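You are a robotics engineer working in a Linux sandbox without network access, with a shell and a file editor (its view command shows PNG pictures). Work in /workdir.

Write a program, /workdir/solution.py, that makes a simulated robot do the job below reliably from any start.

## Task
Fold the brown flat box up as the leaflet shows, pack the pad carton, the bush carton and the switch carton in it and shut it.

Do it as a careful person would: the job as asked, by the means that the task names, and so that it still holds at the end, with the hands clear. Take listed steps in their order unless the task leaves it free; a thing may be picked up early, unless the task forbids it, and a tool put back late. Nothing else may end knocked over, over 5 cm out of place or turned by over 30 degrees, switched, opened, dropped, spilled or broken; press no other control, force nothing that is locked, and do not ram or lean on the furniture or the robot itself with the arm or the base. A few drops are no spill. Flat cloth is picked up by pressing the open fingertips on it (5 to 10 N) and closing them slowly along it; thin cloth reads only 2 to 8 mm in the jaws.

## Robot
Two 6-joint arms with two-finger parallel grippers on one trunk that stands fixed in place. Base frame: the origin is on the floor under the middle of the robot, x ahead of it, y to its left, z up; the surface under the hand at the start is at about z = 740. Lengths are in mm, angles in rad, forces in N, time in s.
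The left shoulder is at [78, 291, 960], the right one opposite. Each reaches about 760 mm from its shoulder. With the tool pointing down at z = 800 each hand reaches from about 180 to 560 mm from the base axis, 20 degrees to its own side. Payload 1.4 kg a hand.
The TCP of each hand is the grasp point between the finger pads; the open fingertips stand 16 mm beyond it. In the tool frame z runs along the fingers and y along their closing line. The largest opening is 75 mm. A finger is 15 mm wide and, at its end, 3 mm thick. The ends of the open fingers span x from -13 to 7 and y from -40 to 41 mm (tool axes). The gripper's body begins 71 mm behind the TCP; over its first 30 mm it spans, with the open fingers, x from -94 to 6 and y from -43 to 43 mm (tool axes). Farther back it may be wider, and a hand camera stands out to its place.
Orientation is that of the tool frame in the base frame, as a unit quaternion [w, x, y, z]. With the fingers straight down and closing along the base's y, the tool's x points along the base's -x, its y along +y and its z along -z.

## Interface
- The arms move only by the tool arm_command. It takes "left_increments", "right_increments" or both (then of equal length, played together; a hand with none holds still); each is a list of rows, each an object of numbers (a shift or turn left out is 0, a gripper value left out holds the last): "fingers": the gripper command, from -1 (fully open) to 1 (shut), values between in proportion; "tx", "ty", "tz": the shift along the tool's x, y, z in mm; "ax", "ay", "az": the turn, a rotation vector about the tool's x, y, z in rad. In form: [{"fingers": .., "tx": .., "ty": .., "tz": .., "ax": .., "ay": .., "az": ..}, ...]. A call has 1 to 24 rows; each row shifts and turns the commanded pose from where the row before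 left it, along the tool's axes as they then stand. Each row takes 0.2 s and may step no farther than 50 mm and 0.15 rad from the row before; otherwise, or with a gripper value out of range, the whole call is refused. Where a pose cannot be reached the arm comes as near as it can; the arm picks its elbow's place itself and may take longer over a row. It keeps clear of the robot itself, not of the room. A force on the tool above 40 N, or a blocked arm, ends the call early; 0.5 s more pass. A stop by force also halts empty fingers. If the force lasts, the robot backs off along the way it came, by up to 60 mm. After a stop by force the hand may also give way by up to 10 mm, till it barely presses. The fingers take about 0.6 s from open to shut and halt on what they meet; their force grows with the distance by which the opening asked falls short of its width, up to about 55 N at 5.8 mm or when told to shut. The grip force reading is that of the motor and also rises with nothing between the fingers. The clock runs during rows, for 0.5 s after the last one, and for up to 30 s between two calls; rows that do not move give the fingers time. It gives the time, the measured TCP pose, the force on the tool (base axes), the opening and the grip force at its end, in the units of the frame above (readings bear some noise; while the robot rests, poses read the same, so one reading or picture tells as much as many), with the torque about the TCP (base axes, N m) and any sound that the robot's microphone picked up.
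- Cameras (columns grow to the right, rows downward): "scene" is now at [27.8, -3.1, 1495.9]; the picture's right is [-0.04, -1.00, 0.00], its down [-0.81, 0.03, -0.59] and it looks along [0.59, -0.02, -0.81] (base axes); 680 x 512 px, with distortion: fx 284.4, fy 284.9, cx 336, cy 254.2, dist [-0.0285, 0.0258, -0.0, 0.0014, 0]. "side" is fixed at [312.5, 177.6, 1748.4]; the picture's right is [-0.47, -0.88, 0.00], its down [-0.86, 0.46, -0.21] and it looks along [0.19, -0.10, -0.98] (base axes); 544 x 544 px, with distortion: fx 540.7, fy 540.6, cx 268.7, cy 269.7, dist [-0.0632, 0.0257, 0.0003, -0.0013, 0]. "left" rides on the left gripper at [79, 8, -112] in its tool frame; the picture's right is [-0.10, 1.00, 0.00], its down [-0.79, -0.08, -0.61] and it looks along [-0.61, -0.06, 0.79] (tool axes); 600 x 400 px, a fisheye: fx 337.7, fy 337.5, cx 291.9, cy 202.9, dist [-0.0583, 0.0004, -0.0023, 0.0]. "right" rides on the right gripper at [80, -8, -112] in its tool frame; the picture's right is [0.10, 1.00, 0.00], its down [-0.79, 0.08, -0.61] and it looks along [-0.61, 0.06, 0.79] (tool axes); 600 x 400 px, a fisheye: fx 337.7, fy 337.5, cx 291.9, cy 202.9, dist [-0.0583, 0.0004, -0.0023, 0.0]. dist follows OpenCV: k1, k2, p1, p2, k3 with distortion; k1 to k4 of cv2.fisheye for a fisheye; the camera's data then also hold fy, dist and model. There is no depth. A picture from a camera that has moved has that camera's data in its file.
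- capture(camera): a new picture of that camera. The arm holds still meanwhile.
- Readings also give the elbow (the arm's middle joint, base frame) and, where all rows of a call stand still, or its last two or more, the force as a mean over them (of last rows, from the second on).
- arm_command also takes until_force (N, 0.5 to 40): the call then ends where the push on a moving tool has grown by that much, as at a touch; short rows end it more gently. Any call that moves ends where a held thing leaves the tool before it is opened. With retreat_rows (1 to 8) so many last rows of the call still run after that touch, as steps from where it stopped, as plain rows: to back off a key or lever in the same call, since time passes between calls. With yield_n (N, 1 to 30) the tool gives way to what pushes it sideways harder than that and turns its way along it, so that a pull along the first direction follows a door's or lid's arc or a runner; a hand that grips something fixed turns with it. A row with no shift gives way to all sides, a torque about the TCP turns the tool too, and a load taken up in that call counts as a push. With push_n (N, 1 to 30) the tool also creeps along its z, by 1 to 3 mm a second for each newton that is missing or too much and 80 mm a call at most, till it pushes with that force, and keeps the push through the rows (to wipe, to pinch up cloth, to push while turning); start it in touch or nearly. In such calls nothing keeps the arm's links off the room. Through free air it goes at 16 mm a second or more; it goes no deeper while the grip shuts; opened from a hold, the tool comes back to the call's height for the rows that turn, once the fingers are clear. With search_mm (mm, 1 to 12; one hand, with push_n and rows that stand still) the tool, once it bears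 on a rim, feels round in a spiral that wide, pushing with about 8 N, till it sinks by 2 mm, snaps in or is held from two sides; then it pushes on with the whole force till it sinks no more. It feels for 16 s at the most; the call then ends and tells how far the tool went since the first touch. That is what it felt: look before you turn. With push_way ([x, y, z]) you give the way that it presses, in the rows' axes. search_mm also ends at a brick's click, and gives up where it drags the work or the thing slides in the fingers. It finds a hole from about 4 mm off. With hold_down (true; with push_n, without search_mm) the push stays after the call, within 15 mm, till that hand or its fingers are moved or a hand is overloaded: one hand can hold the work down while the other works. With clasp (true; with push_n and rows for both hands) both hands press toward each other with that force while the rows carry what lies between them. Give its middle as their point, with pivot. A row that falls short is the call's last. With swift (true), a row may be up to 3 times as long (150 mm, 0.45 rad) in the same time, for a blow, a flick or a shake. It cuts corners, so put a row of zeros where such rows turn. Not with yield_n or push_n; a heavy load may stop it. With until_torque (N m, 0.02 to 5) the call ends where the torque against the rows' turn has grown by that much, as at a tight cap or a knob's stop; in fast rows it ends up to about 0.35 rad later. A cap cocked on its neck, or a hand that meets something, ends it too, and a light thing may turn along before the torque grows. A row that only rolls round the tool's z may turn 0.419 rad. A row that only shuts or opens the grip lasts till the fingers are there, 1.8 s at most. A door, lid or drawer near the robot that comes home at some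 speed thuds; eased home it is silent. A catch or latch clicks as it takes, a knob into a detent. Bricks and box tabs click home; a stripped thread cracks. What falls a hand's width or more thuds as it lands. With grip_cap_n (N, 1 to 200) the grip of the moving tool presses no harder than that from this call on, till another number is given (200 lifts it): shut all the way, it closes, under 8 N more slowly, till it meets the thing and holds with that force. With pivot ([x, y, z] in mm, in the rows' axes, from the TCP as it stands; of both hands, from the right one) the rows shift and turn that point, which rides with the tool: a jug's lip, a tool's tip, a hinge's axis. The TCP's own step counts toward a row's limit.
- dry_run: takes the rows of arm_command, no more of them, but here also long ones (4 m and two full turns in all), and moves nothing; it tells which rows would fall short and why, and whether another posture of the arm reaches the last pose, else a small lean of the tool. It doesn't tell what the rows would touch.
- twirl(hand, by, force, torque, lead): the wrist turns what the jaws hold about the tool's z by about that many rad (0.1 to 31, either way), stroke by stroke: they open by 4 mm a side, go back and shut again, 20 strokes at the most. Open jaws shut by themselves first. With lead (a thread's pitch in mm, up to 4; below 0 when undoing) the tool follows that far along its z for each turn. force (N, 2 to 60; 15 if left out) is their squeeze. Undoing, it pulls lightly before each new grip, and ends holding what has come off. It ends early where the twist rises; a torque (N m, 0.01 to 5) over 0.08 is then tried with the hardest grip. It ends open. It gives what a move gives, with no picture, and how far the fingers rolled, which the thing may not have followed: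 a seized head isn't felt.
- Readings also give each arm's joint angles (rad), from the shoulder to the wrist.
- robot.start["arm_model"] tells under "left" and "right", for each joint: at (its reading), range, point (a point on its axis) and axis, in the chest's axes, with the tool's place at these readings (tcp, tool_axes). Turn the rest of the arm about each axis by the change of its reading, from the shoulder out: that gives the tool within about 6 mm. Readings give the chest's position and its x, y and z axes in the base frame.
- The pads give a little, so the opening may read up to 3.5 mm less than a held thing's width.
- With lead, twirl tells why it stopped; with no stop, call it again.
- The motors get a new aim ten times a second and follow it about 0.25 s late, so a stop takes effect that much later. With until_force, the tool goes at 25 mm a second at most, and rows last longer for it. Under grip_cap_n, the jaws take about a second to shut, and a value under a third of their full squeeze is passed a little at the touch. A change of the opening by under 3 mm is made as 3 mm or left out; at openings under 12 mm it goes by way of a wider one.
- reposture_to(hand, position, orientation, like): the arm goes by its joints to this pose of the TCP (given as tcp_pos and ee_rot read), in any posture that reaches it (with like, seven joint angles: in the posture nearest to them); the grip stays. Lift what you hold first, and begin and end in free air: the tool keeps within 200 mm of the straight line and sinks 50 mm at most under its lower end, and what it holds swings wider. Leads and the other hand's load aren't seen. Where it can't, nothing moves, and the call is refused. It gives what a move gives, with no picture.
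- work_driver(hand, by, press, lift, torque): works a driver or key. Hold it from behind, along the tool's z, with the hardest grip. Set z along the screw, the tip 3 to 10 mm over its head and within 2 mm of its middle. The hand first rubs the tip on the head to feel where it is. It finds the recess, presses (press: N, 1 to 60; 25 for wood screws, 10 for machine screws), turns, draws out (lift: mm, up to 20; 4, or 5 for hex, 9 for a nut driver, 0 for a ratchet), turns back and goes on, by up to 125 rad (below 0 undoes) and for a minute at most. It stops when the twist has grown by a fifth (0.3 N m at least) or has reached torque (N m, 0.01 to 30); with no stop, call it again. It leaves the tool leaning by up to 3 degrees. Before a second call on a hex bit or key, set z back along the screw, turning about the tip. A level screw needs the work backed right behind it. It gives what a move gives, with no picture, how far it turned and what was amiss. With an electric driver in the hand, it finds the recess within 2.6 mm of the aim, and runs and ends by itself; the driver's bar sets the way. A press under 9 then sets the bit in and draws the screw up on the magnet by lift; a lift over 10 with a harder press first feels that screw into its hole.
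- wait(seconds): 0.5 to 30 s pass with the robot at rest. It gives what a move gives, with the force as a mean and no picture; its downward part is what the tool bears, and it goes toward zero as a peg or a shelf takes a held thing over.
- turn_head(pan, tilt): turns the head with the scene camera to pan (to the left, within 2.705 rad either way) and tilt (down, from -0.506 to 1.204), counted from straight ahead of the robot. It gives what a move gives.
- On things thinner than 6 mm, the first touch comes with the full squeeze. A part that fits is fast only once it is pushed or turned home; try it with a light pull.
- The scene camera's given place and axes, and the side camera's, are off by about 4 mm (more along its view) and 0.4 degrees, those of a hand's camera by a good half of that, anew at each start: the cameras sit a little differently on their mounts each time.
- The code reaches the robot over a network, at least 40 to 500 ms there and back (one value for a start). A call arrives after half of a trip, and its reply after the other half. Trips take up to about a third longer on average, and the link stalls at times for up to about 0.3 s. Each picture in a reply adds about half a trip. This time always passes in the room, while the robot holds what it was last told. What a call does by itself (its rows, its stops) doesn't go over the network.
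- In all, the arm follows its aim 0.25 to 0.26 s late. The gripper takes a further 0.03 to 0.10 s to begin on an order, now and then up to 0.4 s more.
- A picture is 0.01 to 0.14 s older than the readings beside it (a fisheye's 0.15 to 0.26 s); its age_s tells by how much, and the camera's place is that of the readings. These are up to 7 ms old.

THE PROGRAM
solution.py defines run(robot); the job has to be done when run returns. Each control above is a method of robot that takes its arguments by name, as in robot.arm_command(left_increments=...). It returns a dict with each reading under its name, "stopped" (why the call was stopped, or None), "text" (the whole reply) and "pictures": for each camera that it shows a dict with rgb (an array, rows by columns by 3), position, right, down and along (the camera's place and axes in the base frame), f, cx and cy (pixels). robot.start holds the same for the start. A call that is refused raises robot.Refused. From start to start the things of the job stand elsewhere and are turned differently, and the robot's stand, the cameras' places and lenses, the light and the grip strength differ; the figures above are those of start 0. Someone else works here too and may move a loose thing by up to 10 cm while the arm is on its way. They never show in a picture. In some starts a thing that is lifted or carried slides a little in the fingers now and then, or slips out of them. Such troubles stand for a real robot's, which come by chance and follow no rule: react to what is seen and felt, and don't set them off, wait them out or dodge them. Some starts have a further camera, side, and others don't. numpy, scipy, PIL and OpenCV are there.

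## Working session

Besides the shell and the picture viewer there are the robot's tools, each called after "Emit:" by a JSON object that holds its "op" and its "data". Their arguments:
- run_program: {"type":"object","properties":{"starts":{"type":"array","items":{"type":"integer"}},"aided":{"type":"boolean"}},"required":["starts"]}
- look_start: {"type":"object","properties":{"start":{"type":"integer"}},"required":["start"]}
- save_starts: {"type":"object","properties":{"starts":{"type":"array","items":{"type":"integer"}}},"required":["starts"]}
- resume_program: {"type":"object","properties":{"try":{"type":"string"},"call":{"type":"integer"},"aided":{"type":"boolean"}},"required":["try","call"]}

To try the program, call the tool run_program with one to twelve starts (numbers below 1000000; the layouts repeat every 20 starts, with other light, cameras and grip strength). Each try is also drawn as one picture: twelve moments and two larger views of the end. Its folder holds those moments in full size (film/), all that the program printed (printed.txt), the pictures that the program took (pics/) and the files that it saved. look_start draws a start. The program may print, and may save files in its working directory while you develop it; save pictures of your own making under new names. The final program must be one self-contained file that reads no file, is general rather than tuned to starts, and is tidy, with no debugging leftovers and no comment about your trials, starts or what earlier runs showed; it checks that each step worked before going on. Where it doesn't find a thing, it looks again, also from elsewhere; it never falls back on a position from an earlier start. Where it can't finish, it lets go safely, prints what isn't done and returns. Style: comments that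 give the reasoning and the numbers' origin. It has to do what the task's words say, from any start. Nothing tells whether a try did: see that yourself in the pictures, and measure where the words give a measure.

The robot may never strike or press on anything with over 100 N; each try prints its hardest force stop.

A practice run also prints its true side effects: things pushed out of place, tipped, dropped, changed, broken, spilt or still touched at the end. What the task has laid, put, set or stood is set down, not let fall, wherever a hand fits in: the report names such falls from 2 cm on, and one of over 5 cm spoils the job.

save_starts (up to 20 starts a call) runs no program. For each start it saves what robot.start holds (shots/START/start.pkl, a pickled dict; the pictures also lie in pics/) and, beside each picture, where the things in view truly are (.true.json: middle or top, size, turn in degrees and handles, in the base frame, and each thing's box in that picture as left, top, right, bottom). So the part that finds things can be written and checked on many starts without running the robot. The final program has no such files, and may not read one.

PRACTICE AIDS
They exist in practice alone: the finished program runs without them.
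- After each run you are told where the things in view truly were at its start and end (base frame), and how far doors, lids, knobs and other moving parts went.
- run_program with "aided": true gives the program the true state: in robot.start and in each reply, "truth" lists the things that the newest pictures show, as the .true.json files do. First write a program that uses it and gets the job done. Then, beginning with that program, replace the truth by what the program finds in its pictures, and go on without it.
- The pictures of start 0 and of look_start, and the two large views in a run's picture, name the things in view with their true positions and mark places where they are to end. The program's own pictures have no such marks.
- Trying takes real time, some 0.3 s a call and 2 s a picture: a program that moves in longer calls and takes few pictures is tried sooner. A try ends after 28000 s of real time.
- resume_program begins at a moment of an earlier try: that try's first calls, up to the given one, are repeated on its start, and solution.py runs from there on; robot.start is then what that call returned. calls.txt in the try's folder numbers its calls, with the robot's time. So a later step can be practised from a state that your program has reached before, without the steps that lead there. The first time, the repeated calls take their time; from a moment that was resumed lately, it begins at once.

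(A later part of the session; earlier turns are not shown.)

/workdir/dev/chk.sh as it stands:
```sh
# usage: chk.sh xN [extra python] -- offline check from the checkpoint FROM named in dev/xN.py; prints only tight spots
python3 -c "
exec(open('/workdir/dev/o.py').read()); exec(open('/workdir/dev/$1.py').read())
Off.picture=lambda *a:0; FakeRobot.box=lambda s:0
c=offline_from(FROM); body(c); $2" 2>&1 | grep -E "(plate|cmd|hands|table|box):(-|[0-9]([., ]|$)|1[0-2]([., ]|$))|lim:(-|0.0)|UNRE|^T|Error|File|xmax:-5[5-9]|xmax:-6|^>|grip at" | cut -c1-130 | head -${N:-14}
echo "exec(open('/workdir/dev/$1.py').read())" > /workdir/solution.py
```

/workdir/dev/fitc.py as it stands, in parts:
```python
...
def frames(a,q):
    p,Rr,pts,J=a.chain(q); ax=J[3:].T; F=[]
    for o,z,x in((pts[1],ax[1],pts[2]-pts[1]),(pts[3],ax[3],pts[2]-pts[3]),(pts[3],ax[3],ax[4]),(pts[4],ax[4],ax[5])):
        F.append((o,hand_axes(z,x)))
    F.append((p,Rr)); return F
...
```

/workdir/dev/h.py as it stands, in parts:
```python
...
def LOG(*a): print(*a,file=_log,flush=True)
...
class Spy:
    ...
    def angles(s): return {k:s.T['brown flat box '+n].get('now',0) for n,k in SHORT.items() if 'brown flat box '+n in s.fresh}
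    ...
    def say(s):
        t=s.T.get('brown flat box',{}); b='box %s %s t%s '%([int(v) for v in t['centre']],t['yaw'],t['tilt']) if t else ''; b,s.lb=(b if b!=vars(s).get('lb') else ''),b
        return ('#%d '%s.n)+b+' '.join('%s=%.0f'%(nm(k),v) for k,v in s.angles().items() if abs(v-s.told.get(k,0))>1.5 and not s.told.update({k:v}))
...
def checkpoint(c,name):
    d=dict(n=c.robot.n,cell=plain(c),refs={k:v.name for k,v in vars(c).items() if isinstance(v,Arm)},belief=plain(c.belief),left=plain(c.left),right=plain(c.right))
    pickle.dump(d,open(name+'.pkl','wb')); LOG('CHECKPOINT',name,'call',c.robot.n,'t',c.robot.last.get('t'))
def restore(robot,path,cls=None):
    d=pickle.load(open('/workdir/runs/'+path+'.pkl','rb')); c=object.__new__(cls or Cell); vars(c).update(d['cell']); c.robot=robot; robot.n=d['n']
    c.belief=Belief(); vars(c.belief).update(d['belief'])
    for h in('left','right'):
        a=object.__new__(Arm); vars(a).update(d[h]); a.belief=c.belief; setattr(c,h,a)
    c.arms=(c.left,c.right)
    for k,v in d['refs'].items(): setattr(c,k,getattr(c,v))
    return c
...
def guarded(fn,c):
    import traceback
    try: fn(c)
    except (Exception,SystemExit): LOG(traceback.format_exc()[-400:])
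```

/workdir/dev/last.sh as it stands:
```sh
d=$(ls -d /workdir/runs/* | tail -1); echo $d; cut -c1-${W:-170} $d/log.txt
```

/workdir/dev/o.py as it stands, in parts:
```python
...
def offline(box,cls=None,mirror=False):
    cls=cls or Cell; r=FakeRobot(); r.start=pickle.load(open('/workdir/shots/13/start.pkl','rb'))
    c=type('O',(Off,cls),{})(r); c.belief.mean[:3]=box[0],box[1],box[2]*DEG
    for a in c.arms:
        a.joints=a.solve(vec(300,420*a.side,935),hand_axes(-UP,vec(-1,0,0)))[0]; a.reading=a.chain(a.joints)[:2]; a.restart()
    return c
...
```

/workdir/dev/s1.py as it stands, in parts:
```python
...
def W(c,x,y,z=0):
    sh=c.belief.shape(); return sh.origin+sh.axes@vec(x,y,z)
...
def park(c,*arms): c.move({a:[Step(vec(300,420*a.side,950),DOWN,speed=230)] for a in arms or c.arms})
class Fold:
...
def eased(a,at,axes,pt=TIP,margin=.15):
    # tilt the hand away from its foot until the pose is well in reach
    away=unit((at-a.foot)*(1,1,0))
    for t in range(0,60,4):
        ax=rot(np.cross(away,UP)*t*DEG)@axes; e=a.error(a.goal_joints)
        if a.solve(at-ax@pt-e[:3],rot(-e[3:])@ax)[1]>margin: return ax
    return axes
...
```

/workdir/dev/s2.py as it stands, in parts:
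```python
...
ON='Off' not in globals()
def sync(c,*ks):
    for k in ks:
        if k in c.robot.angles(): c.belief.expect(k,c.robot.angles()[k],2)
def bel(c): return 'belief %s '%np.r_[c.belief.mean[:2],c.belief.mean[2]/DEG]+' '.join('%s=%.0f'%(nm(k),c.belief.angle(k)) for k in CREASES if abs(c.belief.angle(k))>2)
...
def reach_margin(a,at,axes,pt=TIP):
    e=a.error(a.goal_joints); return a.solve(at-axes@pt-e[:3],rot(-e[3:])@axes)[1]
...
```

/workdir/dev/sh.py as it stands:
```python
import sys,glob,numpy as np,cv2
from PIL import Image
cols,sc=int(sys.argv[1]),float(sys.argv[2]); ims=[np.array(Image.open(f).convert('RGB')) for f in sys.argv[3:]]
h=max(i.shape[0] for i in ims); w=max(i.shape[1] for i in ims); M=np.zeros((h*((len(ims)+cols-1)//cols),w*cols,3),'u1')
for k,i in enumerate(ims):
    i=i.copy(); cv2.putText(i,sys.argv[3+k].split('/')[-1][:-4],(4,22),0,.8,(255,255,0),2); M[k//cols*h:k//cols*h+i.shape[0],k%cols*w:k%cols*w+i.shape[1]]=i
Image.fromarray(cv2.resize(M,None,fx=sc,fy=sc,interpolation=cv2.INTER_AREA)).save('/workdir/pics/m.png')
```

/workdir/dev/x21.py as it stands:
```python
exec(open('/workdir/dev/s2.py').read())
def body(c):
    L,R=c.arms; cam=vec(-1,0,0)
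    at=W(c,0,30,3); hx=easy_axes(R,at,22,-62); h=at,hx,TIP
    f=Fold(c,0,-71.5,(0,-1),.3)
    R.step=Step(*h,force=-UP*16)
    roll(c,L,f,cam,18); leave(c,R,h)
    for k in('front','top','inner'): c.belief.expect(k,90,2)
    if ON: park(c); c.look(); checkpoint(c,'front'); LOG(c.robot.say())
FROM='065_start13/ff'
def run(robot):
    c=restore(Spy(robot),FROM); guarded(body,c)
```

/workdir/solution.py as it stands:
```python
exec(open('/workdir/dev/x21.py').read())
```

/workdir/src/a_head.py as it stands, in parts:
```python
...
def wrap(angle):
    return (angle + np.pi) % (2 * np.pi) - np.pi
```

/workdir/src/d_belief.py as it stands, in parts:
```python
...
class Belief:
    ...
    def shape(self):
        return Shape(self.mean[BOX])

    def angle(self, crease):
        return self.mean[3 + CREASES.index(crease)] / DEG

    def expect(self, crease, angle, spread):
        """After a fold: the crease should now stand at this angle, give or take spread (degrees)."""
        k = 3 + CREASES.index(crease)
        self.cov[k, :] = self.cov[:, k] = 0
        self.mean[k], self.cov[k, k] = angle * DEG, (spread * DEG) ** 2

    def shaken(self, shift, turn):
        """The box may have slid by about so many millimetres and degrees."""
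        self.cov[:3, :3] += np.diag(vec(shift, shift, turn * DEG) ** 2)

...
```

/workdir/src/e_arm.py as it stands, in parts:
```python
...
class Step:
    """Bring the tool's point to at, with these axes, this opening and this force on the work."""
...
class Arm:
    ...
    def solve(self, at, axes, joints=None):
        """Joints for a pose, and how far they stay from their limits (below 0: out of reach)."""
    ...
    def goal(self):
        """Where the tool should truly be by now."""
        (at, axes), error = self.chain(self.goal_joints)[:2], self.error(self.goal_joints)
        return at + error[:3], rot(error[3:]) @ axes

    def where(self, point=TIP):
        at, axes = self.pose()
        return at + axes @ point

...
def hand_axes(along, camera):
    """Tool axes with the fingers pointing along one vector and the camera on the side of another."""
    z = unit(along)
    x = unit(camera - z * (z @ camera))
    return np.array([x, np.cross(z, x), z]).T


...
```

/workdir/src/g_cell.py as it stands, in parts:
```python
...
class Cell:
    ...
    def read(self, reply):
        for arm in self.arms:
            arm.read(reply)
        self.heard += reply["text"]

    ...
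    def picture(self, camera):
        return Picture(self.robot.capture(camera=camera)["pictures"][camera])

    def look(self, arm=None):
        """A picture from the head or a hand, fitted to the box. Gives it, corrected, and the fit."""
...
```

Emit:
{"op": "resume_program", "data": {"try": "065_start13", "call": 193, "aided": true}}

```text
start 13: the program ran to its end; ended at 396 s after 26 calls; force stops 0; side effects: none; picture: runs/069_start13/film.png
truly, at the start (base frame, mm): brown flat box middle [374.0, 34.0, 741.0], turned 172.0 degrees; pad carton middle [377.0, 341.0, 748.0], turned -11.0 degrees; brown flat box inside top [374.0, 32.0, 743.0], turned 172.0 degrees; bush carton middle [601.0, -307.0, 750.0], turned 54.0 degrees; switch carton middle [410.0, -372.0, 751.0], turned -56.0 degrees; brown flat box lid flap middle [335.0, -240.0, 741.0], turned to 0.0 degrees (shut 90.0, open 0.0); brown flat box lid middle [348.0, -153.0, 741.0], turned to -0.0 degrees (shut 90.0, open 0.0); brown flat box right side middle [248.0, 52.0, 741.0], turned to 0.0 degrees (shut 90.0, open 0.0); brown flat box right lid wing middle [232.0, -140.0, 741.0], turned to 0.0 degrees (shut 90.0, open 0.0); brown flat box right front ear middle [262.0, 148.0, 741.0], turned to -0.0 degrees (shut 90.0, open 0.0); brown flat box left lid wing middle [462.0, -173.0, 741.0], turned to 0.0 degrees (shut 90.0, open 0.0); brown flat box right back ear middle [235.0, -44.0, 741.0], turned to 0.0 degrees (shut 90.0, open 0.0); brown flat box back wall middle [360.0, -62.0, 741.0], turned to -0.0 degrees (shut 90.0, open 0.0); brown flat box front wall middle [388.0, 130.0, 741.0], turned to -0.0 degrees (shut 90.0, open 0.0); brown flat box wall top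 middle [392.0, 159.0, 741.0], turned to -0.0 degrees (shut 90.0, open 0.0); brown flat box inner wall middle [396.0, 187.0, 741.0], turned to -0.0 degrees (shut 90.0, open 0.0)
truly, at the end (base frame, mm): brown flat box middle [367.0, 0.0, 742.0], turned 179.0 degrees; pad carton middle [377.0, 341.0, 748.0], turned -11.0 degrees; brown flat box inside top [367.0, -2.0, 743.0], turned 179.0 degrees; bush carton middle [601.0, -307.0, 750.0], turned 54.0 degrees; switch carton middle [410.0, -372.0, 751.0], turned -56.0 degrees; brown flat box lid flap middle [363.0, -277.0, 742.0], turned to 0.1 degrees (shut 90.0, open 0.0); brown flat box right lid wing middle [248.0, -191.0, 742.0], turned to 0.2 degrees (shut 90.0, open 0.0); brown flat box lid middle [365.0, -189.0, 742.0], turned to 0.0 degrees (shut 90.0, open 0.0); brown flat box left lid wing middle [481.0, -194.0, 742.0], turned to 0.2 degrees (shut 90.0, open 0.0); brown flat box wall top middle [368.0, 69.0, 793.0], turned to 81.3 degrees (shut 90.0, open 0.0); brown flat box right front ear middle [296.0, 69.0, 767.0], turned to 89.6 degrees (shut 90.0, open 0.0); brown flat box front wall middle [368.0, 72.0, 767.0], turned to 89.5 degrees (shut 90.0, open 0.0); brown flat box back wall middle [366.0, -97.0, 742.0], turned to -0.0 degrees (shut 90.0, open 0.0); brown flat box right back ear middle [293.0, -71.0, 767.0], turned to 81.4 degrees (shut 90.0, open 0.0); brown flat box inner wall middle [368.0, 65.0, 768.0], turned to 97.8 degrees (shut 90.0, open 0.0); brown flat box left front ear middle [440.0, 67.0, 767.0], turned to 89.6 degrees (shut 90.0, open 0.0)
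truly, parts that move: brown flat box lid flap turns from 90 (shut) to 0 (open) degrees: 0 at the start, 0 to 0.1 on the way, 0.1 at the end; brown flat box lid turns from 90 (shut) to 0 (open) degrees: -0 at the start, -0.1 to -0 on the way, 0 at the end; brown flat box right side turns from 90 (shut) to 0 (open) degrees: 0 at the start, 0 to 90.1 on the way, 89.9 at the end; brown flat box right lid wing turns from 90 (shut) to 0 (open) degrees: 0 at the start, 0 to 0.2 on the way, 0.2 at the end; brown flat box right front ear turns from 90 (shut) to 0 (open) degrees: -0 at the start, -0 to 95.9 on the way, 89.6 at the end; brown flat box left lid wing turns from 90 (shut) to 0 (open) degrees: 0 at the start, 0 to 0.2 on the way, 0.2 at the end; brown flat box right back ear turns from 90 (shut) to 0 (open) degrees: 0 at the start, 0 to 81.5 on the way, 81.4 at the end; brown flat box back wall turns from 90 (shut) to 0 (open) degrees: -0 at the start, -0 to 2.2 on the way, -0 at the end
```

```bash
cd /workdir && W=190 sh dev/last.sh
```

```text
/workdir/runs/069_start13
   [ 0. 84.] lag [ 1.8 -3.  -0.8] x [0. 0.] op 3.9 F [ 3. -0.] #195 box [369, 2, 741] 180.0 t0 front=88 top=7 inner=6 s+=85 s-=84 e++=82 e+-=89 e-+=82 e--=89
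   [-20.  75.] lag [ 2.5 -3.1 -3.9] x [0. 0.] op 45.6 F [2. 5.] #196 front=91 top=27 inner=13 e+-=96 e--=94
   [-24.  63.] lag [ 6.  -1.5 -5.3] x [0. 0.] op 43.4 F [-0.  7.] #197 top=51 e+-=94
   [-23.  52.] lag [ 3.8 -1.4  2.1] x [0. 0.] op 38.9 F [-1.  8.] #198 front=83 top=93 s+=90 s-=90 e+-=89 e--=89
   [ 2. 24.] lag [ 1.7 -2.8  0.7] x [0. 0.] op 38.6 F [5. 5.] #199 front=90 top=98 inner=17
   [ 2. 23.] lag [ 0.6 -2.8 -0.1] x [0. 0.] op 33.6 F [7. 5.] #200 inner=32
   [ 2. 22.] lag [-1.3 -3.5 -1.4] x [0. 0.] op 28.6 F [12.  3.] #203 box [368, 4, 741] 180.0 t0 inner=46
   [ 2. 52.] lag [-0.3 -2.5 -2.1] x [0. 0.] op 28.3 F [10.  3.] #204 inner=53
   [ 2. 52.] lag [ 0.3 -1.6 -2.1] x [0. 0.] op 31.1 F [8. 1.] #205 inner=58
   [ 2. 52.] lag [ 2.2 -1.1 -1.8] x [0. 0.] op 28.3 F [3. 3.] #206 top=93 inner=66 e+-=92 e--=92
   [ 2. 52.] lag [ 2.6 -0.9 -3.4] x [0. 0.] op 22.7 F [ 7. -0.] #207 box [368, 3, 742] 180.0 t1 top=78 inner=87
   [ 2. 52.] lag [ 2.8 -0.4 -3.1] x [0. 0.] op 17.1 F [ 5. -0.] #208 box [369, 3, 742] 180.0 t0 top=69 inner=104
   [ 2. 52.] lag [ 2.4 -0.3 -4.5] x [0. 0.] op 9.5 F [12.  6.] #211 box [369, 3, 743] 179.0 t2 top=76 back=2 e+-=90 e--=90
   ! 212 heard: click, click
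   [ 2. 52.] lag [ 1.4  0.2 -0.2] x [0. 0.] op 9.5 F [1. 7.] #212 box [370, 2, 741] 179.0 t0 top=80 inner=101 back=0
   [ 2. 52.] lag [0.9 1.1 4.2] x [0. 0.] op 12.9 F [5. 3.] #213 inner=99
   [ 2. 52.] lag [1.  0.1 7.9] x [0. 0.] op 16.2 F [5. 3.] #214 top=81
   [10. 21.] lag [ 0.2 -3.9 10.9] x [0. 0.] op 30.2 F [ 1. -0.] #215 
   [10. 90.] lag [ 1.2 -1.7  6.9] x [0. 0.] op 30.2 F [-0. -2.] #216 
CHECKPOINT front call 219 t None
#219 box [367, 0, 742] 179.0 t0 
```

```bash
cd /workdir
cat > dev/s3.py <<'E'
exec(open('/workdir/dev/s2.py').read())
def P(c,name,x,y,z=0): t,R=c.belief.shape().frames[name]; return t+R@vec(x,y,z)
def truebox(c):
    if ON:
        c.look(); sync(c,*CREASES); LOG(c.look()[1],bel(c),c.robot.say())
def grip_front(c,a,x=0):
    sh=c.belief.shape(); axes=hand_axes(-UP,vec(-1,0,0)*abs(sh.axes[0,0])+vec(0,-1,0)*sh.axes[1,0]*np.sign(sh.axes[0,0])); at=W(c,x,-67.9,24)
    c.go(a,Step(at+UP*80,axes,opening=40,speed=230),Step(at,axes,speed=80)); c.go(a,Step(at,axes,opening=0),Step(at,axes),Step(at,axes),grip_cap_n=25)
    return at,axes
def raise_back(c,L,R,h,top=100):
    at,axes=h; f=Fold(c,0,71.5,(0,1),.5); cam=vec(-1,0,0); Rr=226.5
    piv=W(c,0,-73,0); Q=rot(f.M[:,1]*-6*DEG)
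    c.go(L,Step(piv+Q@(at-piv)+UP*8,Q@axes,speed=40)); LOG('lifted',c.robot.say())
    def S(u,z,lean,Fu=0,Fz=0,speed=150): return Step(f.hinge+u*f.out+z*UP,f.axes(lean,cam),TIP,0,Fu*f.out+Fz*UP,speed)
    c.go(R,S(Rr+20,70,30,speed=230),S(Rr+20,8,30),S(Rr-12,8,30,speed=60)); LOG('under',c.robot.say())
    def E(t,d=28,lean=30): return S(Rr*np.cos(t*DEG)-d*np.sin(lean*DEG)+6,Rr*np.sin(t*DEG)-d*np.cos(lean*DEG),lean,-.5*np.sin(t*DEG),.5*np.cos(t*DEG))
    c.go(R,E(9)); c.go(L,Step(at,axes,speed=30),Step(at,axes,force=-UP*8,speed=60)); LOG('down',c.robot.say())
    for ts in((15,25,35),(45,55,65),(75,85,top)):
        c.go(R,*[E(t) for t in ts]); LOG(ts,c.robot.say())
    c.go(R,*[E(t) for t in(85,70,55,42)],S(Rr*.74+40,Rr*.67,30)); LOG('rest',c.robot.say())
    c.belief.expect('back',50,5); c.belief.expect('lid',3,3)
def turn(c,a,key,root,u,v,r,top,log=True,pitches=(0,-10,10,-20,20)):
    t_,R_=c.belief.shape().frames[PANELS[key][0]]; h=t_+R_@vec(*root,0); u,v,w=R_@vec(*u,0),R_@vec(*v,0),R_[:,2]
    d=lambda t:u*np.cos(t*DEG)+w*np.sin(t*DEG)
    t0=c.belief.angle(key); cands=[]; A=lambda t,s,p:hand_axes(-v,s*d(t))@rot(vec(0,p*DEG,0))
    for s in(1,-1):
        for p in pitches:
            ts=None
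            for t in range(top,int(t0)-10,-8):
                if reach_margin(a,h+r*d(t),A(t,s,p))<.14: break
                ts=t
            if ts is not None: cands.append((max(ts,t0,0)+abs(p)*.5,ts,s,p))
    _,ts,s,p=min(cands); ts=max(ts,t0)
    def S(t,op,z=0,ta=None,**k): return Step(h+r*d(t)+v*z,A(t if ta is None else ta,s,p),TIP,op,**k)
    def go(n,*sts,**k):
        c.go(a,*sts,**k)
        if log: e=a.where()-sts[-1].at; LOG('  ',n,vec(e@u,e@w,e@v),'op %.1f'%a.opening,'F',vec(a.felt@u,a.felt@w,a.felt@v),c.robot.say())
    LOG('  turn',key,'from %.0f'%t0,'grip at',ts,s,p)
    tm=(t0+ts)/2; op=min(75,40+(ts-t0)*.7)
    up=S(tm,op,70,ts,speed=230); up.axes=eased(a,up.at,up.axes)
    c.go(a,up,S(tm,op,0,ts,speed=80),S(ts,min(op,30),speed=40),S(ts,16),S(ts,16)); go('grip',S(ts,0),S(ts,0),S(ts,0))
    go('top',*[S(t,0,speed=100) for t in np.linspace(ts,top,14)[1:]])
    rest=.585*(top-17)
    up=S(rest,30,70,speed=230); up.axes=eased(a,up.at,up.axes)
    go('back',*[S(t,0,speed=100) for t in np.linspace(top,rest,6)[1:]],S(rest,30),S(rest,30),S(rest,30,30,speed=100),up)
    c.belief.expect(key,rest,4)
def wing(c,a,sx,top=155): turn(c,a,('wing',sx),(97*sx,220),(sx,0),(0,1),31,top)
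E
cat > dev/x22.py <<'E'
exec(open('/workdir/dev/s3.py').read())
def body(c):
    L,R=c.arms; truebox(c)
    h=grip_front(c,L); raise_back(c,L,R,h)
    if ON: park(c,R); truebox(c); checkpoint(c,'back')
    for sx in(1,-1): wing(c,R,sx)
    if ON: park(c,R); truebox(c); checkpoint(c,'wings')
FROM='069_start13/front'
def run(robot):
    c=restore(Spy(robot),FROM); guarded(body,c)
E
N=40 sh dev/chk.sh x22
```

```text
Traceback (most recent call last):
  File "<string>", line 4, in <module>
  File "<string>", line 6, in body
  File "<string>", line 47, in wing
  File "<string>", line 41, in turn
  File "/workdir/src/g_cell.py", line 56, in go
  File "<string>", line 28, in move
  File "/workdir/src/e_arm.py", line 170, in plan
  File "/workdir/src/e_arm.py", line 137, in joints_for
Trouble: the right arm cannot reach [ 234. -202.  931.]
   0 grip_front box:10.3,mid+,front
   1 grip_front box:0.6,mid+,top
   2 raise_back box:8.0,mid+,top
   5 raise_back box:0.6,mid+,top
  turn ('wing', 1) from 1 grip at 27 -1 20
   UNREACHABLE the right arm cannot reach [ 234. -202.  931.]
```

```bash
cd /workdir && sed -i "s#^FROM=.*#FROM='050_start13/ff'#" dev/x21.py && sh dev/chk.sh x21
```

```text
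   9 __call__ hands:8.6,arm,arm cmd:12 box:16.6,mid+,e--
   10 __call__ hands:11.6,arm,arm cmd:21 box:16.5,mid+,e--
   19 leave hands:43.5,body,body cmd:43 box:8.0,mid-,e-+
```

Emit:
{"op": "resume_program", "data": {"try": "050_start13", "call": 188, "aided": true}}

```text
start 13: the program ran to its end; ended at 321 s after 22 calls; force stops 0; side effects: none; picture: runs/070_start13/film.png
truly, at the start (base frame, mm): brown flat box middle [374.0, 34.0, 741.0], turned 172.0 degrees; pad carton middle [377.0, 341.0, 748.0], turned -11.0 degrees; brown flat box inside top [374.0, 32.0, 743.0], turned 172.0 degrees; bush carton middle [601.0, -307.0, 750.0], turned 54.0 degrees; switch carton middle [410.0, -372.0, 751.0], turned -56.0 degrees; brown flat box lid flap middle [335.0, -240.0, 741.0], turned to 0.0 degrees (shut 90.0, open 0.0); brown flat box lid middle [348.0, -153.0, 741.0], turned to -0.0 degrees (shut 90.0, open 0.0); brown flat box right side middle [248.0, 52.0, 741.0], turned to 0.0 degrees (shut 90.0, open 0.0); brown flat box right lid wing middle [232.0, -140.0, 741.0], turned to 0.0 degrees (shut 90.0, open 0.0); brown flat box right front ear middle [262.0, 148.0, 741.0], turned to -0.0 degrees (shut 90.0, open 0.0); brown flat box left lid wing middle [462.0, -173.0, 741.0], turned to 0.0 degrees (shut 90.0, open 0.0); brown flat box right back ear middle [235.0, -44.0, 741.0], turned to 0.0 degrees (shut 90.0, open 0.0); brown flat box back wall middle [360.0, -62.0, 741.0], turned to -0.0 degrees (shut 90.0, open 0.0); brown flat box front wall middle [388.0, 130.0, 741.0], turned to -0.0 degrees (shut 90.0, open 0.0); brown flat box wall top middle [392.0, 159.0, 741.0], turned to -0.0 degrees (shut 90.0, open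 0.0); brown flat box inner wall middle [396.0, 187.0, 741.0], turned to -0.0 degrees (shut 90.0, open 0.0)
truly, at the end (base frame, mm): brown flat box middle [379.0, 24.0, 742.0], turned 180.0 degrees; pad carton middle [377.0, 341.0, 748.0], turned -11.0 degrees; brown flat box inside top [379.0, 22.0, 743.0], turned 180.0 degrees; bush carton middle [601.0, -307.0, 750.0], turned 54.0 degrees; switch carton middle [410.0, -372.0, 751.0], turned -56.0 degrees; brown flat box lid flap middle [377.0, -253.0, 742.0], turned to 0.0 degrees (shut 90.0, open 0.0); brown flat box right lid wing middle [261.0, -168.0, 742.0], turned to 0.2 degrees (shut 90.0, open 0.0); brown flat box inner wall middle [379.0, 121.0, 812.0], turned to 20.8 degrees (shut 90.0, open 0.0); brown flat box lid middle [378.0, -165.0, 742.0], turned to -0.0 degrees (shut 90.0, open 0.0); brown flat box wall top middle [379.0, 128.0, 785.0], turned to 34.1 degrees (shut 90.0, open 0.0); brown flat box right front ear middle [301.0, 97.0, 772.0], turned to 81.4 degrees (shut 90.0, open 0.0); brown flat box front wall middle [379.0, 112.0, 762.0], turned to 51.7 degrees (shut 90.0, open 0.0); brown flat box left lid wing middle [494.0, -169.0, 742.0], turned to 0.2 degrees (shut 90.0, open 0.0); brown flat box left front ear middle [455.0, 96.0, 770.0], turned to 82.2 degrees (shut 90.0, open 0.0); brown flat box right back ear middle [300.0, -49.0, 772.0], turned to 79.4 degrees (shut 90.0, open 0.0); brown flat box back wall middle [378.0, -73.0, 742.0], turned to 0.0 degrees (shut 90.0, open 0.0)
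truly, parts that move: brown flat box lid flap turns from 90 (shut) to 0 (open) degrees: 0 at the start, 0 to 0 on the way, 0 at the end; brown flat box lid turns from 90 (shut) to 0 (open) degrees: -0 at the start, -0.1 to -0 on the way, -0 at the end; brown flat box right side turns from 90 (shut) to 0 (open) degrees: 0 at the start, 0 to 87.2 on the way, 79.2 at the end; brown flat box right lid wing turns from 90 (shut) to 0 (open) degrees: 0 at the start, 0 to 0.2 on the way, 0.2 at the end; brown flat box right front ear turns from 90 (shut) to 0 (open) degrees: -0 at the start, -0 to 110.9 on the way, 81.4 at the end; brown flat box left lid wing turns from 90 (shut) to 0 (open) degrees: 0 at the start, 0 to 0.2 on the way, 0.2 at the end; brown flat box right back ear turns from 90 (shut) to 0 (open) degrees: 0 at the start, 0 to 79.5 on the way, 79.4 at the end; brown flat box back wall turns from 90 (shut) to 0 (open) degrees: -0 at the start, -0 to 0.1 on the way, 0 at the end
```

```bash
cd /workdir && W=190 sh dev/last.sh
```

```text
/workdir/runs/070_start13
   [ 0. 84.] lag [ 2.2 -2.5 -0. ] x [0. 0.] op 3.9 F [2. 0.] #190 box [379, 29, 741] 180.0 t0 front=90 top=7 inner=6 s+=77 s-=81 e++=80 e+-=90 e-+=80 e--=90
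   [-20.  75.] lag [ 1.8 -2.5 -3.6] x [0. 0.] op 45.4 F [3. 6.] #191 front=94 top=22 inner=13 e+-=108 e--=120
   [-24.  63.] lag [ 5.3 -1.2 -4.7] x [0. 0.] op 43.1 F [-1.  7.] #192 top=47 e--=112
   [-23.  52.] lag [ 7.7 -1.8 -9.6] x [0. 0.] op 39.2 F [ 0. 14.] #193 front=92 top=58 s+=80 e--=107
   [ 2. 24.] lag [ -0.7  -3.7 -16.6] x [0. 0.] op 38.9 F [12. 14.] #194 inner=23 s+=82 e+-=111
   [ 2. 23.] lag [  0.8  -2.8 -23.8] x [0. 0.] op 33.3 F [12. 16.] #195 top=54 inner=32 s-=83
   [ 2. 22.] lag [  2.7  -2.4 -30.6] x [0. 0.] op 28.8 F [10. 17.] #196 top=50 inner=40
   [ 2. 52.] lag [  5.7  -1.3 -34.9] x [0. 0.] op 28.8 F [ 7. 15.] #197 
   [ 2. 52.] lag [  7.3  -0.8 -38.1] x [0. 0.] op 31.4 F [ 4. 14.] #198 top=52 s+=84
   [ 2. 52.] lag [ 11.5  -0.4 -36.3] x [0. 0.] op 25.8 F [ 0. 15.] #199 
   [ 2. 52.] lag [ 14.5   0.4 -34.5] x [0. 0.] op 20.4 F [-3. 14.] #200 top=54 s-=84
   [ 2. 52.] lag [ 19.    0.4 -32.6] x [0. 0.] op 14.3 F [-1. 13.] #201 
   [ 2. 52.] lag [ 18.9   0.4 -31.7] x [0. 0.] op 11.5 F [-0. 16.] #202 top=58 inner=37 s+=86
   [ 2. 52.] lag [ 16.8  -1.1 -31.8] x [0. 0.] op 9.2 F [ 2. 17.] #203 e+-=109
   [ 2. 52.] lag [ 17.2  -1.  -31.1] x [0. 0.] op 13.4 F [ 4. 18.] #204 top=61 inner=36
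   [ 2. 52.] lag [ 17.2  -0.9 -31.1] x [0. 0.] op 16.5 F [ 3. 18.] #205 s-=86
   [10. 21.] lag [ 26.    0.4 -30.6] x [0. 0.] op 30.2 F [-3. 14.] #206 top=63
   [10. 90.] lag [ 0.  -1.5  3.2] x [0. 0.] op 30.5 F [-1. -2.] #207 front=74 top=43 inner=25 s+=80 s-=84 e+-=86 e--=87
CHECKPOINT front call 210 t None
#210 box [379, 24, 742] 180.0 t0 front=52 top=34 inner=21 e+-=81 e--=82
```

```bash
cd /workdir
cat > /tmp/q.py <<'E'
exec(open('/workdir/dev/o.py').read()); exec(open('/workdir/dev/s3.py').read())
c=offline((400,0,135)); L,R=c.arms
print(np.round(R.limits,2))
def margin(a,at,ax): return a.solve(at-ax@TIP,ax)[1]
for back in(52,):
  c.belief.expect('back',back,1)
  for yaw in(120,135,150,165,180):
    for x,y in((370,0),(370,60),(370,120),(410,0),(410,60),(410,120)):
        c.belief.mean[:3]=x,y,yaw*DEG; t_,R_=c.belief.shape().frames['lid']; res=[]
        for sx in(1,-1):
            h=t_+R_@vec(97*sx,220,0); u,v,w=R_[:,0]*sx,R_[:,1],R_[:,2]; d=lambda t:u*np.cos(t*DEG)+w*np.sin(t*DEG)
            res.append(max((round(min(margin(R,h+31*d(t),hand_axes(-v,s*d(t))@rot(vec(0,p*DEG,0))) for t in(5,50,100,155)),2),s,p) for s in(1,-1) for p in(-15,0,15)))
        g=W(c,0,-67.9,24); m=[round(margin(L,g,hand_axes(-UP,s*c.belief.shape().axes[:,0])),2) for s in(1,-1)]
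        print(yaw,x,y,res,m)
E
python3 /tmp/q.py | sed 's/np.float64//g'
```

```text
[[-2.6  3. ]
 [-1.5  2.1]
 [ 0.   3. ]
 [-1.5  1.5]
 [ 0.   3.1]
 [-2.1  2.1]]
120 370 0 [((0.45), -1, 15), ((0.39), -1, 15)] [(0.47), (-0.62)]
120 370 60 [((0.46), -1, 15), ((0.36), -1, 15)] [(0.62), (-0.49)]
120 370 120 [((0.39), -1, 15), ((0.4), -1, 15)] [(0.71), (-0.34)]
120 410 0 [((0.54), -1, 15), ((0.53), -1, 15)] [(0.24), (-0.57)]
120 410 60 [((0.56), -1, 15), ((0.5), -1, 15)] [(0.47), (-0.45)]
120 410 120 [((0.45), -1, 15), ((0.54), -1, 15)] [(0.59), (-0.31)]
135 370 0 [((0.45), -1, 15), ((0.44), -1, 15)] [(0.54), (-0.89)]
135 370 60 [((0.58), -1, 15), ((0.61), -1, 15)] [(0.66), (-0.75)]
135 370 120 [((0.75), -1, 15), ((0.74), -1, 15)] [(0.74), (-0.6)]
135 410 0 [((0.56), -1, 15), ((0.53), -1, 15)] [(0.36), (-0.84)]
135 410 60 [((0.69), -1, 15), ((0.7), -1, 15)] [(0.53), (-0.71)]
135 410 120 [((0.81), -1, 15), ((0.9), -1, 15)] [(0.62), (-0.57)]
150 370 0 [((0.34), -1, 15), ((0.46), -1, 15)] [(0.61), (-0.98)]
150 370 60 [((0.55), -1, 15), ((0.59), -1, 15)] [(0.71), (-1.04)]
150 370 120 [((0.8), -1, 15), ((0.76), -1, 15)] [(0.78), (-0.87)]
150 410 0 [((0.32), -1, 15), ((0.44), -1, 15)] [(0.46), (-1.04)]
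150 410 60 [((0.54), -1, 15), ((0.6), -1, 15)] [(0.59), (-0.99)]
150 410 120 [((0.78), -1, 15), ((0.71), -1, 15)] [(0.67), (-0.84)]
165 370 0 [((0.13), -1, 0), ((0.12), -1, 15)] [(0.67), (-0.68)]
165 370 60 [((0.24), -1, 15), ((0.3), -1, 15)] [(0.76), (-0.82)]
165 370 120 [((0.44), -1, 15), ((0.44), -1, 15)] [(0.83), (-1.0)]
165 410 0 [((0.11), -1, 15), ((0.08), -1, 15)] [(0.55), (-0.74)]
165 410 60 [((0.26), -1, 15), ((0.24), -1, 15)] [(0.66), (-0.88)]
165 410 120 [((0.46), -1, 15), ((0.29), -1, 15)] [(0.72), (-1.04)]
180 370 0 [((-0.34), -1, 15), ((-0.46), -1, 0)] [(0.74), (-0.36)]
180 370 60 [((0.0), -1, 15), ((-0.25), -1, 0)] [(0.82), (-0.51)]
180 370 120 [((0.17), -1, 15), ((-0.08), -1, 0)] [(0.87), (-0.68)]
180 410 0 [((-0.46), -1, 15), ((-0.48), -1, 0)] [(0.63), (-0.43)]
180 410 60 [((-0.14), -1, 15), ((-0.29), -1, 0)] [(0.72), (-0.57)]
180 410 120 [((0.04), -1, 15), ((-0.38), -1, -15)] [(0.78), (-0.73)]
```

```bash
cd /workdir && cat >> dev/s3.py <<'E'
def carry(c,a,h,goal,press=8):
    at,axes=h; m=c.belief.mean; o0=vec(m[0],m[1],TABLE); Q=rot(UP*wrap(goal[2]-m[2])); at2=vec(goal[0],goal[1],TABLE)+Q@(at-o0)
    c.go(a,Step(at,axes,speed=60),Step(at+UP*8,axes,speed=60),Step(at2+UP*8,Q@axes,speed=100),Step(at2,Q@axes,speed=30),Step(at2,Q@axes,force=-UP*press,speed=60))
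    m[:3]=goal; c.belief.shaken(4,2); return at2,Q@axes
E
sed -i 's/pitches=(0,-10,10,-20,20)/pitches=(15,0,-15)/; s/max(ts,t0,0)+abs(p)\*.5/max(ts,t0,0)+abs(p-pitches[0])*.2/' dev/s3.py
cat > dev/x22.py <<'E'
exec(open('/workdir/dev/s3.py').read())
def body(c):
    L,R=c.arms; truebox(c)
    h=grip_front(c,L); raise_back(c,L,R,h); park(c,R); c.h=carry(c,L,h,vec(390,60,142*DEG))
    if ON: truebox(c); checkpoint(c,'back')
    for sx in(1,-1): wing(c,R,sx)
    if ON: park(c,R); truebox(c); checkpoint(c,'wings')
FROM='069_start13/front'
def run(robot):
    c=restore(Spy(robot),FROM); guarded(body,c)
E
N=40 sh dev/chk.sh x22
```

```text
   0 grip_front box:10.3,mid+,front
   1 grip_front box:0.6,mid+,top
   2 raise_back box:8.0,mid+,top
   5 raise_back box:0.6,mid+,top
   11 carry box:0.6,mid+,top
  turn ('wing', 1) from 1 grip at 0.5728804980577489 -1 15
   12 turn plate:0.4,tip+,plate box:5.1,mid+,w+
   13 go plate:7.4,body,plate box:5.1,mid+,w+
   14 go cmd:33 plate:17.7,tip+,plate box:-15.0,body,flap
   15 go cmd:32 plate:38.5,tip+,plate box:-2.8,body,flap
  turn ('wing', -1) from -0 grip at -0.3865090510366376 -1 15
   18 go box:-13.4,body,flap
   19 go box:-2.6,body,flap
```

```bash
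cd /workdir && sed -i 's/vec(390,60,142\*DEG)/vec(410,80,150*DEG)/' dev/x22.py; N=40 sh dev/chk.sh x22 | tail -9
```

```text
   11 carry box:0.6,mid+,top xmax:-526
  turn ('wing', 1) from 1 grip at 0.5728804980577489 -1 15
   12 turn plate:5.4,tail+,plate box:4.2,mid+,w+
   13 go plate:5.7,body,plate box:4.0,mid+,w+
   14 go cmd:44 plate:22.8,body,plate box:-14.4,body,flap
   15 go cmd:47 box:-4.2,body,flap
  turn ('wing', -1) from -0 grip at -0.3865090510366376 -1 15
   18 go box:-14.0,body,flap
   19 go box:-3.7,body,flap
```

```bash
cd /workdir && sed -i 's/pitches=(15,0,-15)/pitches=(0,15,-15)/' dev/s3.py; N=40 sh dev/chk.sh x22 | tail -9
```

```text
   12 turn plate:13.1,mid+,plate box:5.7,mid-,w+
   13 go plate:20.6,body,plate box:-0.6,mid+,w+
   14 go plate:25.9,body,plate box:-11.9,body,flap
   15 go plate:32.0,cam,plate box:-10.4,body,flap
  turn ('wing', -1) from -0 grip at -0.3865090510366376 -1 0
   16 turn box:7.8,mid+,w-
   17 go box:7.8,mid+,w-
   18 go box:-12.8,body,flap
   19 go box:-11.6,body,flap
```

Emit:
{"op": "resume_program", "data": {"try": "069_start13", "call": 219, "aided": true}}

```text
start 13: the program ran to its end; ended at 423 s after 16 calls; force stops 0; side effects: kit box front is still touched; kit box inner is still touched; picture: runs/071_start13/film.png
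truly, at the start (base frame, mm): brown flat box middle [374.0, 34.0, 741.0], turned 172.0 degrees; pad carton middle [377.0, 341.0, 748.0], turned -11.0 degrees; brown flat box inside top [374.0, 32.0, 743.0], turned 172.0 degrees; bush carton middle [601.0, -307.0, 750.0], turned 54.0 degrees; switch carton middle [410.0, -372.0, 751.0], turned -56.0 degrees; brown flat box lid flap middle [335.0, -240.0, 741.0], turned to 0.0 degrees (shut 90.0, open 0.0); brown flat box lid middle [348.0, -153.0, 741.0], turned to -0.0 degrees (shut 90.0, open 0.0); brown flat box right side middle [248.0, 52.0, 741.0], turned to 0.0 degrees (shut 90.0, open 0.0); brown flat box right lid wing middle [232.0, -140.0, 741.0], turned to 0.0 degrees (shut 90.0, open 0.0); brown flat box right front ear middle [262.0, 148.0, 741.0], turned to -0.0 degrees (shut 90.0, open 0.0); brown flat box left lid wing middle [462.0, -173.0, 741.0], turned to 0.0 degrees (shut 90.0, open 0.0); brown flat box right back ear middle [235.0, -44.0, 741.0], turned to 0.0 degrees (shut 90.0, open 0.0); brown flat box back wall middle [360.0, -62.0, 741.0], turned to -0.0 degrees (shut 90.0, open 0.0); brown flat box front wall middle [388.0, 130.0, 741.0], turned to -0.0 degrees (shut 90.0, open 0.0); brown flat box wall top middle [392.0, 159.0, 741.0], turned to -0.0 degrees (shut 90.0, open 0.0); brown flat box inner wall middle [396.0, 187.0, 741.0], turned to -0.0 degrees (shut 90.0, open 0.0)
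truly, at the end (base frame, mm): brown flat box middle [413.0, 80.0, 741.0], turned 150.0 degrees; pad carton middle [377.0, 341.0, 748.0], turned -11.0 degrees; brown flat box inside top [413.0, 78.0, 743.0], turned 150.0 degrees; bush carton middle [601.0, -307.0, 750.0], turned 54.0 degrees; switch carton middle [410.0, -372.0, 751.0], turned -56.0 degrees; brown flat box inner wall middle [446.0, 136.0, 768.0], turned to 98.7 degrees (shut 90.0, open 0.0); brown flat box front wall middle [449.0, 142.0, 767.0], turned to 90.1 degrees (shut 90.0, open 0.0); brown flat box wall top middle [447.0, 139.0, 793.0], turned to 81.8 degrees (shut 90.0, open 0.0); brown flat box right front ear middle [385.0, 175.0, 767.0], turned to 89.7 degrees (shut 90.0, open 0.0); brown flat box left front ear middle [510.0, 103.0, 767.0], turned to 89.7 degrees (shut 90.0, open 0.0); brown flat box right side middle [325.0, 130.0, 767.0], turned to 89.9 degrees (shut 90.0, open 0.0); brown flat box left side middle [501.0, 29.0, 767.0], turned to 89.9 degrees (shut 90.0, open 0.0); brown flat box right back ear middle [314.0, 53.0, 767.0], turned to 81.3 degrees (shut 90.0, open 0.0); brown flat box left back ear middle [441.0, -20.0, 767.0], turned to 81.4 degrees (shut 90.0, open 0.0); brown flat box back wall middle [365.0, -5.0, 742.0], turned to 0.0 degrees (shut 90.0, open 0.0); brown flat box lid middle [319.0, -84.0, 742.0], turned to -0.0 degrees (shut 90.0, open 0.0)
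truly, parts that move: brown flat box lid flap turns from 90 (shut) to 0 (open) degrees: 0 at the start, 0 to 0.1 on the way, 0.1 at the end; brown flat box lid turns from 90 (shut) to 0 (open) degrees: -0 at the start, -0.1 to -0 on the way, -0 at the end; brown flat box right side turns from 90 (shut) to 0 (open) degrees: 0 at the start, 0 to 90.1 on the way, 89.9 at the end; brown flat box right lid wing turns from 90 (shut) to 0 (open) degrees: 0 at the start, 0 to 0.2 on the way, 0.2 at the end; brown flat box right front ear turns from 90 (shut) to 0 (open) degrees: -0 at the start, -0 to 95.9 on the way, 89.7 at the end; brown flat box left lid wing turns from 90 (shut) to 0 (open) degrees: 0 at the start, 0 to 0.2 on the way, 0.2 at the end; brown flat box right back ear turns from 90 (shut) to 0 (open) degrees: 0 at the start, 0 to 81.5 on the way, 81.3 at the end; brown flat box back wall turns from 90 (shut) to 0 (open) degrees: -0 at the start, -1 to 2.2 on the way, 0 at the end
```

```bash
cd /workdir && W=190 sh dev/last.sh
```

```text
/workdir/runs/071_start13
(157, 234) belief [366.4   2.5 179.7] front=90 top=81 inner=98 s+=92 e++=81 e+-=90 s-=88 e-+=83 e--=90 #221 box [367, 0, 742] 179.0 t0 front=90 top=81 inner=98 e++=81 e+-=90 e--=90
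lifted #224 box [366, 6, 752] 180.0 t5 s+=90 s-=90 e-+=81
under #225 box [366, 6, 752] 180.0 t4 
down #227 box [368, 3, 741] -180.0 t0 
(15, 25, 35) #228 
(45, 55, 65) #229 
(75, 85, 100) #230 
rest #231 
(154, 234) belief [411.7  80.8 150.4] front=90 top=82 inner=99 s+=90 e++=81 e+-=90 s-=90 e-+=81 e--=90 #235 box [413, 80, 741] 150.0 t0 
CHECKPOINT back call 235 t None
Traceback (most recent call last):
  File "<string>", line 52, in guarded
  File "<string>", line 6, in body
  File "<string>", line 47, in wing
  File "<string>", line 33, in turn
ValueError: min() iterable argument is empty
```

```bash
cd /workdir && ls runs/071_start13/film; python3 dev/sh.py 3 0.62 $(ls runs/071_start13/film/*.png | sed -n '2,7p')
```

```text
00_359s.png
01_378s.png
02_378s.png
03_396s.png
04_396s.png
05_397s.png
06_397s.png
07_419s.png
08_422s.png
09_423s.png
10_423s.png
11_423s.png
```

View /workdir/pics/m.png

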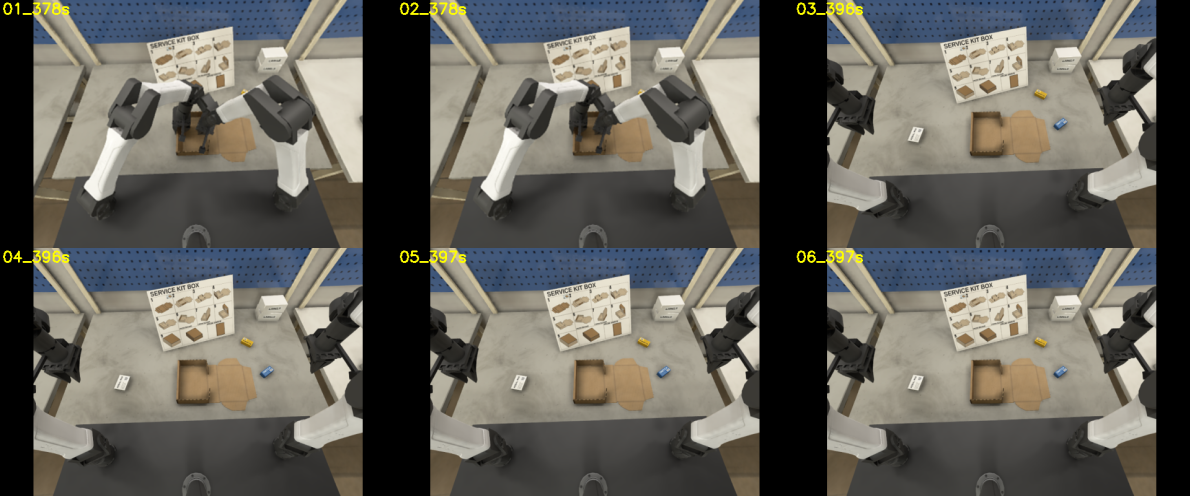

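```bash
cd /workdir && python3 - <<'E'
s=open('dev/s3.py').read()
s=s.replace("LOG('lifted',c.robot.say())","LOG('lifted',c.robot.say(),flap(c))").replace("LOG('under',c.robot.say())","LOG('under',c.robot.say(),R.where(),flap(c))").replace("LOG('down',c.robot.say())","LOG('down',c.robot.say(),R.where(),flap(c))")
s+='''def flap(c):
    if ON: c.picture('scene'); return c.robot.T['brown flat box lid flap']['centre']
'''
s=s.replace("c.go(R,*[E(t) for t in ts]); LOG(ts,c.robot.say())","c.go(R,*[E(t) for t in ts]); LOG(ts,c.robot.say(),R.where(),flap(c))\n        if ON and c.robot.angles()['back']<5: raise SystemExit")
open('dev/s3.py','w').write(s)
E
sed -n '/^22[0-9]/p' runs/071_start13/calls.txt | cut -c1-200
```

```text
220 396.4 s capture
221 396.7 s capture
222 400.3 s arm_command
223 403.1 s arm_command
224 404.0 s arm_command
225 406.8 s arm_command
226 407.6 s arm_command
227 409.2 s arm_command
228 410.8 s arm_command
229 412.5 s arm_command
```

Emit:
{"op": "resume_program", "data": {"try": "069_start13", "call": 219, "aided": true}}

```text
start 13: the program ran to its end; ended at 411 s after 13 calls; force stops 0; side effects: kit box front is still touched; kit box inner is still touched; picture: runs/072_start13/film.png
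truly, at the start (base frame, mm): brown flat box middle [374.0, 34.0, 741.0], turned 172.0 degrees; pad carton middle [377.0, 341.0, 748.0], turned -11.0 degrees; brown flat box inside top [374.0, 32.0, 743.0], turned 172.0 degrees; bush carton middle [601.0, -307.0, 750.0], turned 54.0 degrees; switch carton middle [410.0, -372.0, 751.0], turned -56.0 degrees; brown flat box lid flap middle [335.0, -240.0, 741.0], turned to 0.0 degrees (shut 90.0, open 0.0); brown flat box lid middle [348.0, -153.0, 741.0], turned to -0.0 degrees (shut 90.0, open 0.0); brown flat box right side middle [248.0, 52.0, 741.0], turned to 0.0 degrees (shut 90.0, open 0.0); brown flat box right lid wing middle [232.0, -140.0, 741.0], turned to 0.0 degrees (shut 90.0, open 0.0); brown flat box right front ear middle [262.0, 148.0, 741.0], turned to -0.0 degrees (shut 90.0, open 0.0); brown flat box left lid wing middle [462.0, -173.0, 741.0], turned to 0.0 degrees (shut 90.0, open 0.0); brown flat box right back ear middle [235.0, -44.0, 741.0], turned to 0.0 degrees (shut 90.0, open 0.0); brown flat box back wall middle [360.0, -62.0, 741.0], turned to -0.0 degrees (shut 90.0, open 0.0); brown flat box front wall middle [388.0, 130.0, 741.0], turned to -0.0 degrees (shut 90.0, open 0.0); brown flat box wall top middle [392.0, 159.0, 741.0], turned to -0.0 degrees (shut 90.0, open 0.0); brown flat box inner wall middle [396.0, 187.0, 741.0], turned to -0.0 degrees (shut 90.0, open 0.0)
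truly, at the end (base frame, mm): brown flat box middle [368.0, 3.0, 742.0], turned -180.0 degrees; pad carton middle [377.0, 341.0, 748.0], turned -11.0 degrees; brown flat box inside top [368.0, 1.0, 743.0], turned -180.0 degrees; bush carton middle [601.0, -307.0, 750.0], turned 54.0 degrees; switch carton middle [410.0, -372.0, 751.0], turned -56.0 degrees; brown flat box inner wall middle [368.0, 68.0, 768.0], turned to 98.7 degrees (shut 90.0, open 0.0); brown flat box front wall middle [368.0, 74.0, 767.0], turned to 89.9 degrees (shut 90.0, open 0.0); brown flat box wall top middle [368.0, 71.0, 793.0], turned to 81.8 degrees (shut 90.0, open 0.0); brown flat box right front ear middle [296.0, 71.0, 767.0], turned to 89.6 degrees (shut 90.0, open 0.0); brown flat box right side middle [266.0, 3.0, 767.0], turned to 89.9 degrees (shut 90.0, open 0.0); brown flat box left side middle [470.0, 3.0, 767.0], turned to 89.9 degrees (shut 90.0, open 0.0); brown flat box lid flap middle [368.0, -274.0, 742.0], turned to 0.1 degrees (shut 90.0, open 0.0); brown flat box lid middle [368.0, -187.0, 741.0], turned to 0.0 degrees (shut 90.0, open 0.0); brown flat box right back ear middle [295.0, -70.0, 767.0], turned to 81.3 degrees (shut 90.0, open 0.0); brown flat box left back ear middle [441.0, -70.0, 767.0], turned to 81.4 degrees (shut 90.0, open 0.0); brown flat box back wall middle [368.0, -95.0, 742.0], turned to -0.0 degrees (shut 90.0, open 0.0)
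truly, parts that move: brown flat box lid flap turns from 90 (shut) to 0 (open) degrees: 0 at the start, 0 to 0.1 on the way, 0.1 at the end; brown flat box lid turns from 90 (shut) to 0 (open) degrees: -0 at the start, -0.1 to -0 on the way, 0 at the end; brown flat box right side turns from 90 (shut) to 0 (open) degrees: 0 at the start, 0 to 89.9 on the way, 89.9 at the end; brown flat box right lid wing turns from 90 (shut) to 0 (open) degrees: 0 at the start, 0 to 0.2 on the way, 0.2 at the end; brown flat box right front ear turns from 90 (shut) to 0 (open) degrees: -0 at the start, -0 to 89.6 on the way, 89.6 at the end; brown flat box left lid wing turns from 90 (shut) to 0 (open) degrees: 0 at the start, 0 to 0.2 on the way, 0.2 at the end; brown flat box right back ear turns from 90 (shut) to 0 (open) degrees: 0 at the start, 0 to 81.4 on the way, 81.3 at the end; brown flat box back wall turns from 90 (shut) to 0 (open) degrees: -0 at the start, -1 to -0 on the way, -0 at the end
```

```bash
cd /workdir && W=190 sh dev/last.sh
```

```text
/workdir/runs/072_start13
(172, 246) belief [366.2   2.5 179.7] front=90 top=81 inner=98 s+=92 e++=81 e+-=83 s-=88 e-+=81 e--=83 #221 box [367, 0, 742] 179.0 t0 front=90 top=81 inner=98 e++=81 e-+=81
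lifted #224 box [366, 6, 751] 180.0 t5 s+=90 s-=90 [365.0, -271.0, 769.0]
under #226  [ 357.  -291.4  750.1] [366.0, -270.0, 769.0]
down #229 box [368, 3, 742] -180.0 t0  [ 356.4 -292.1  755. ] [368.0, -274.0, 742.0]
(15, 25, 35) #231  [ 359.7 -248.8  851.1] [368.0, -274.0, 742.0]
Traceback (most recent call last):
  File "<string>", line 52, in guarded
  File "<string>", line 4, in body
  File "<string>", line 20, in raise_back
SystemExit
```

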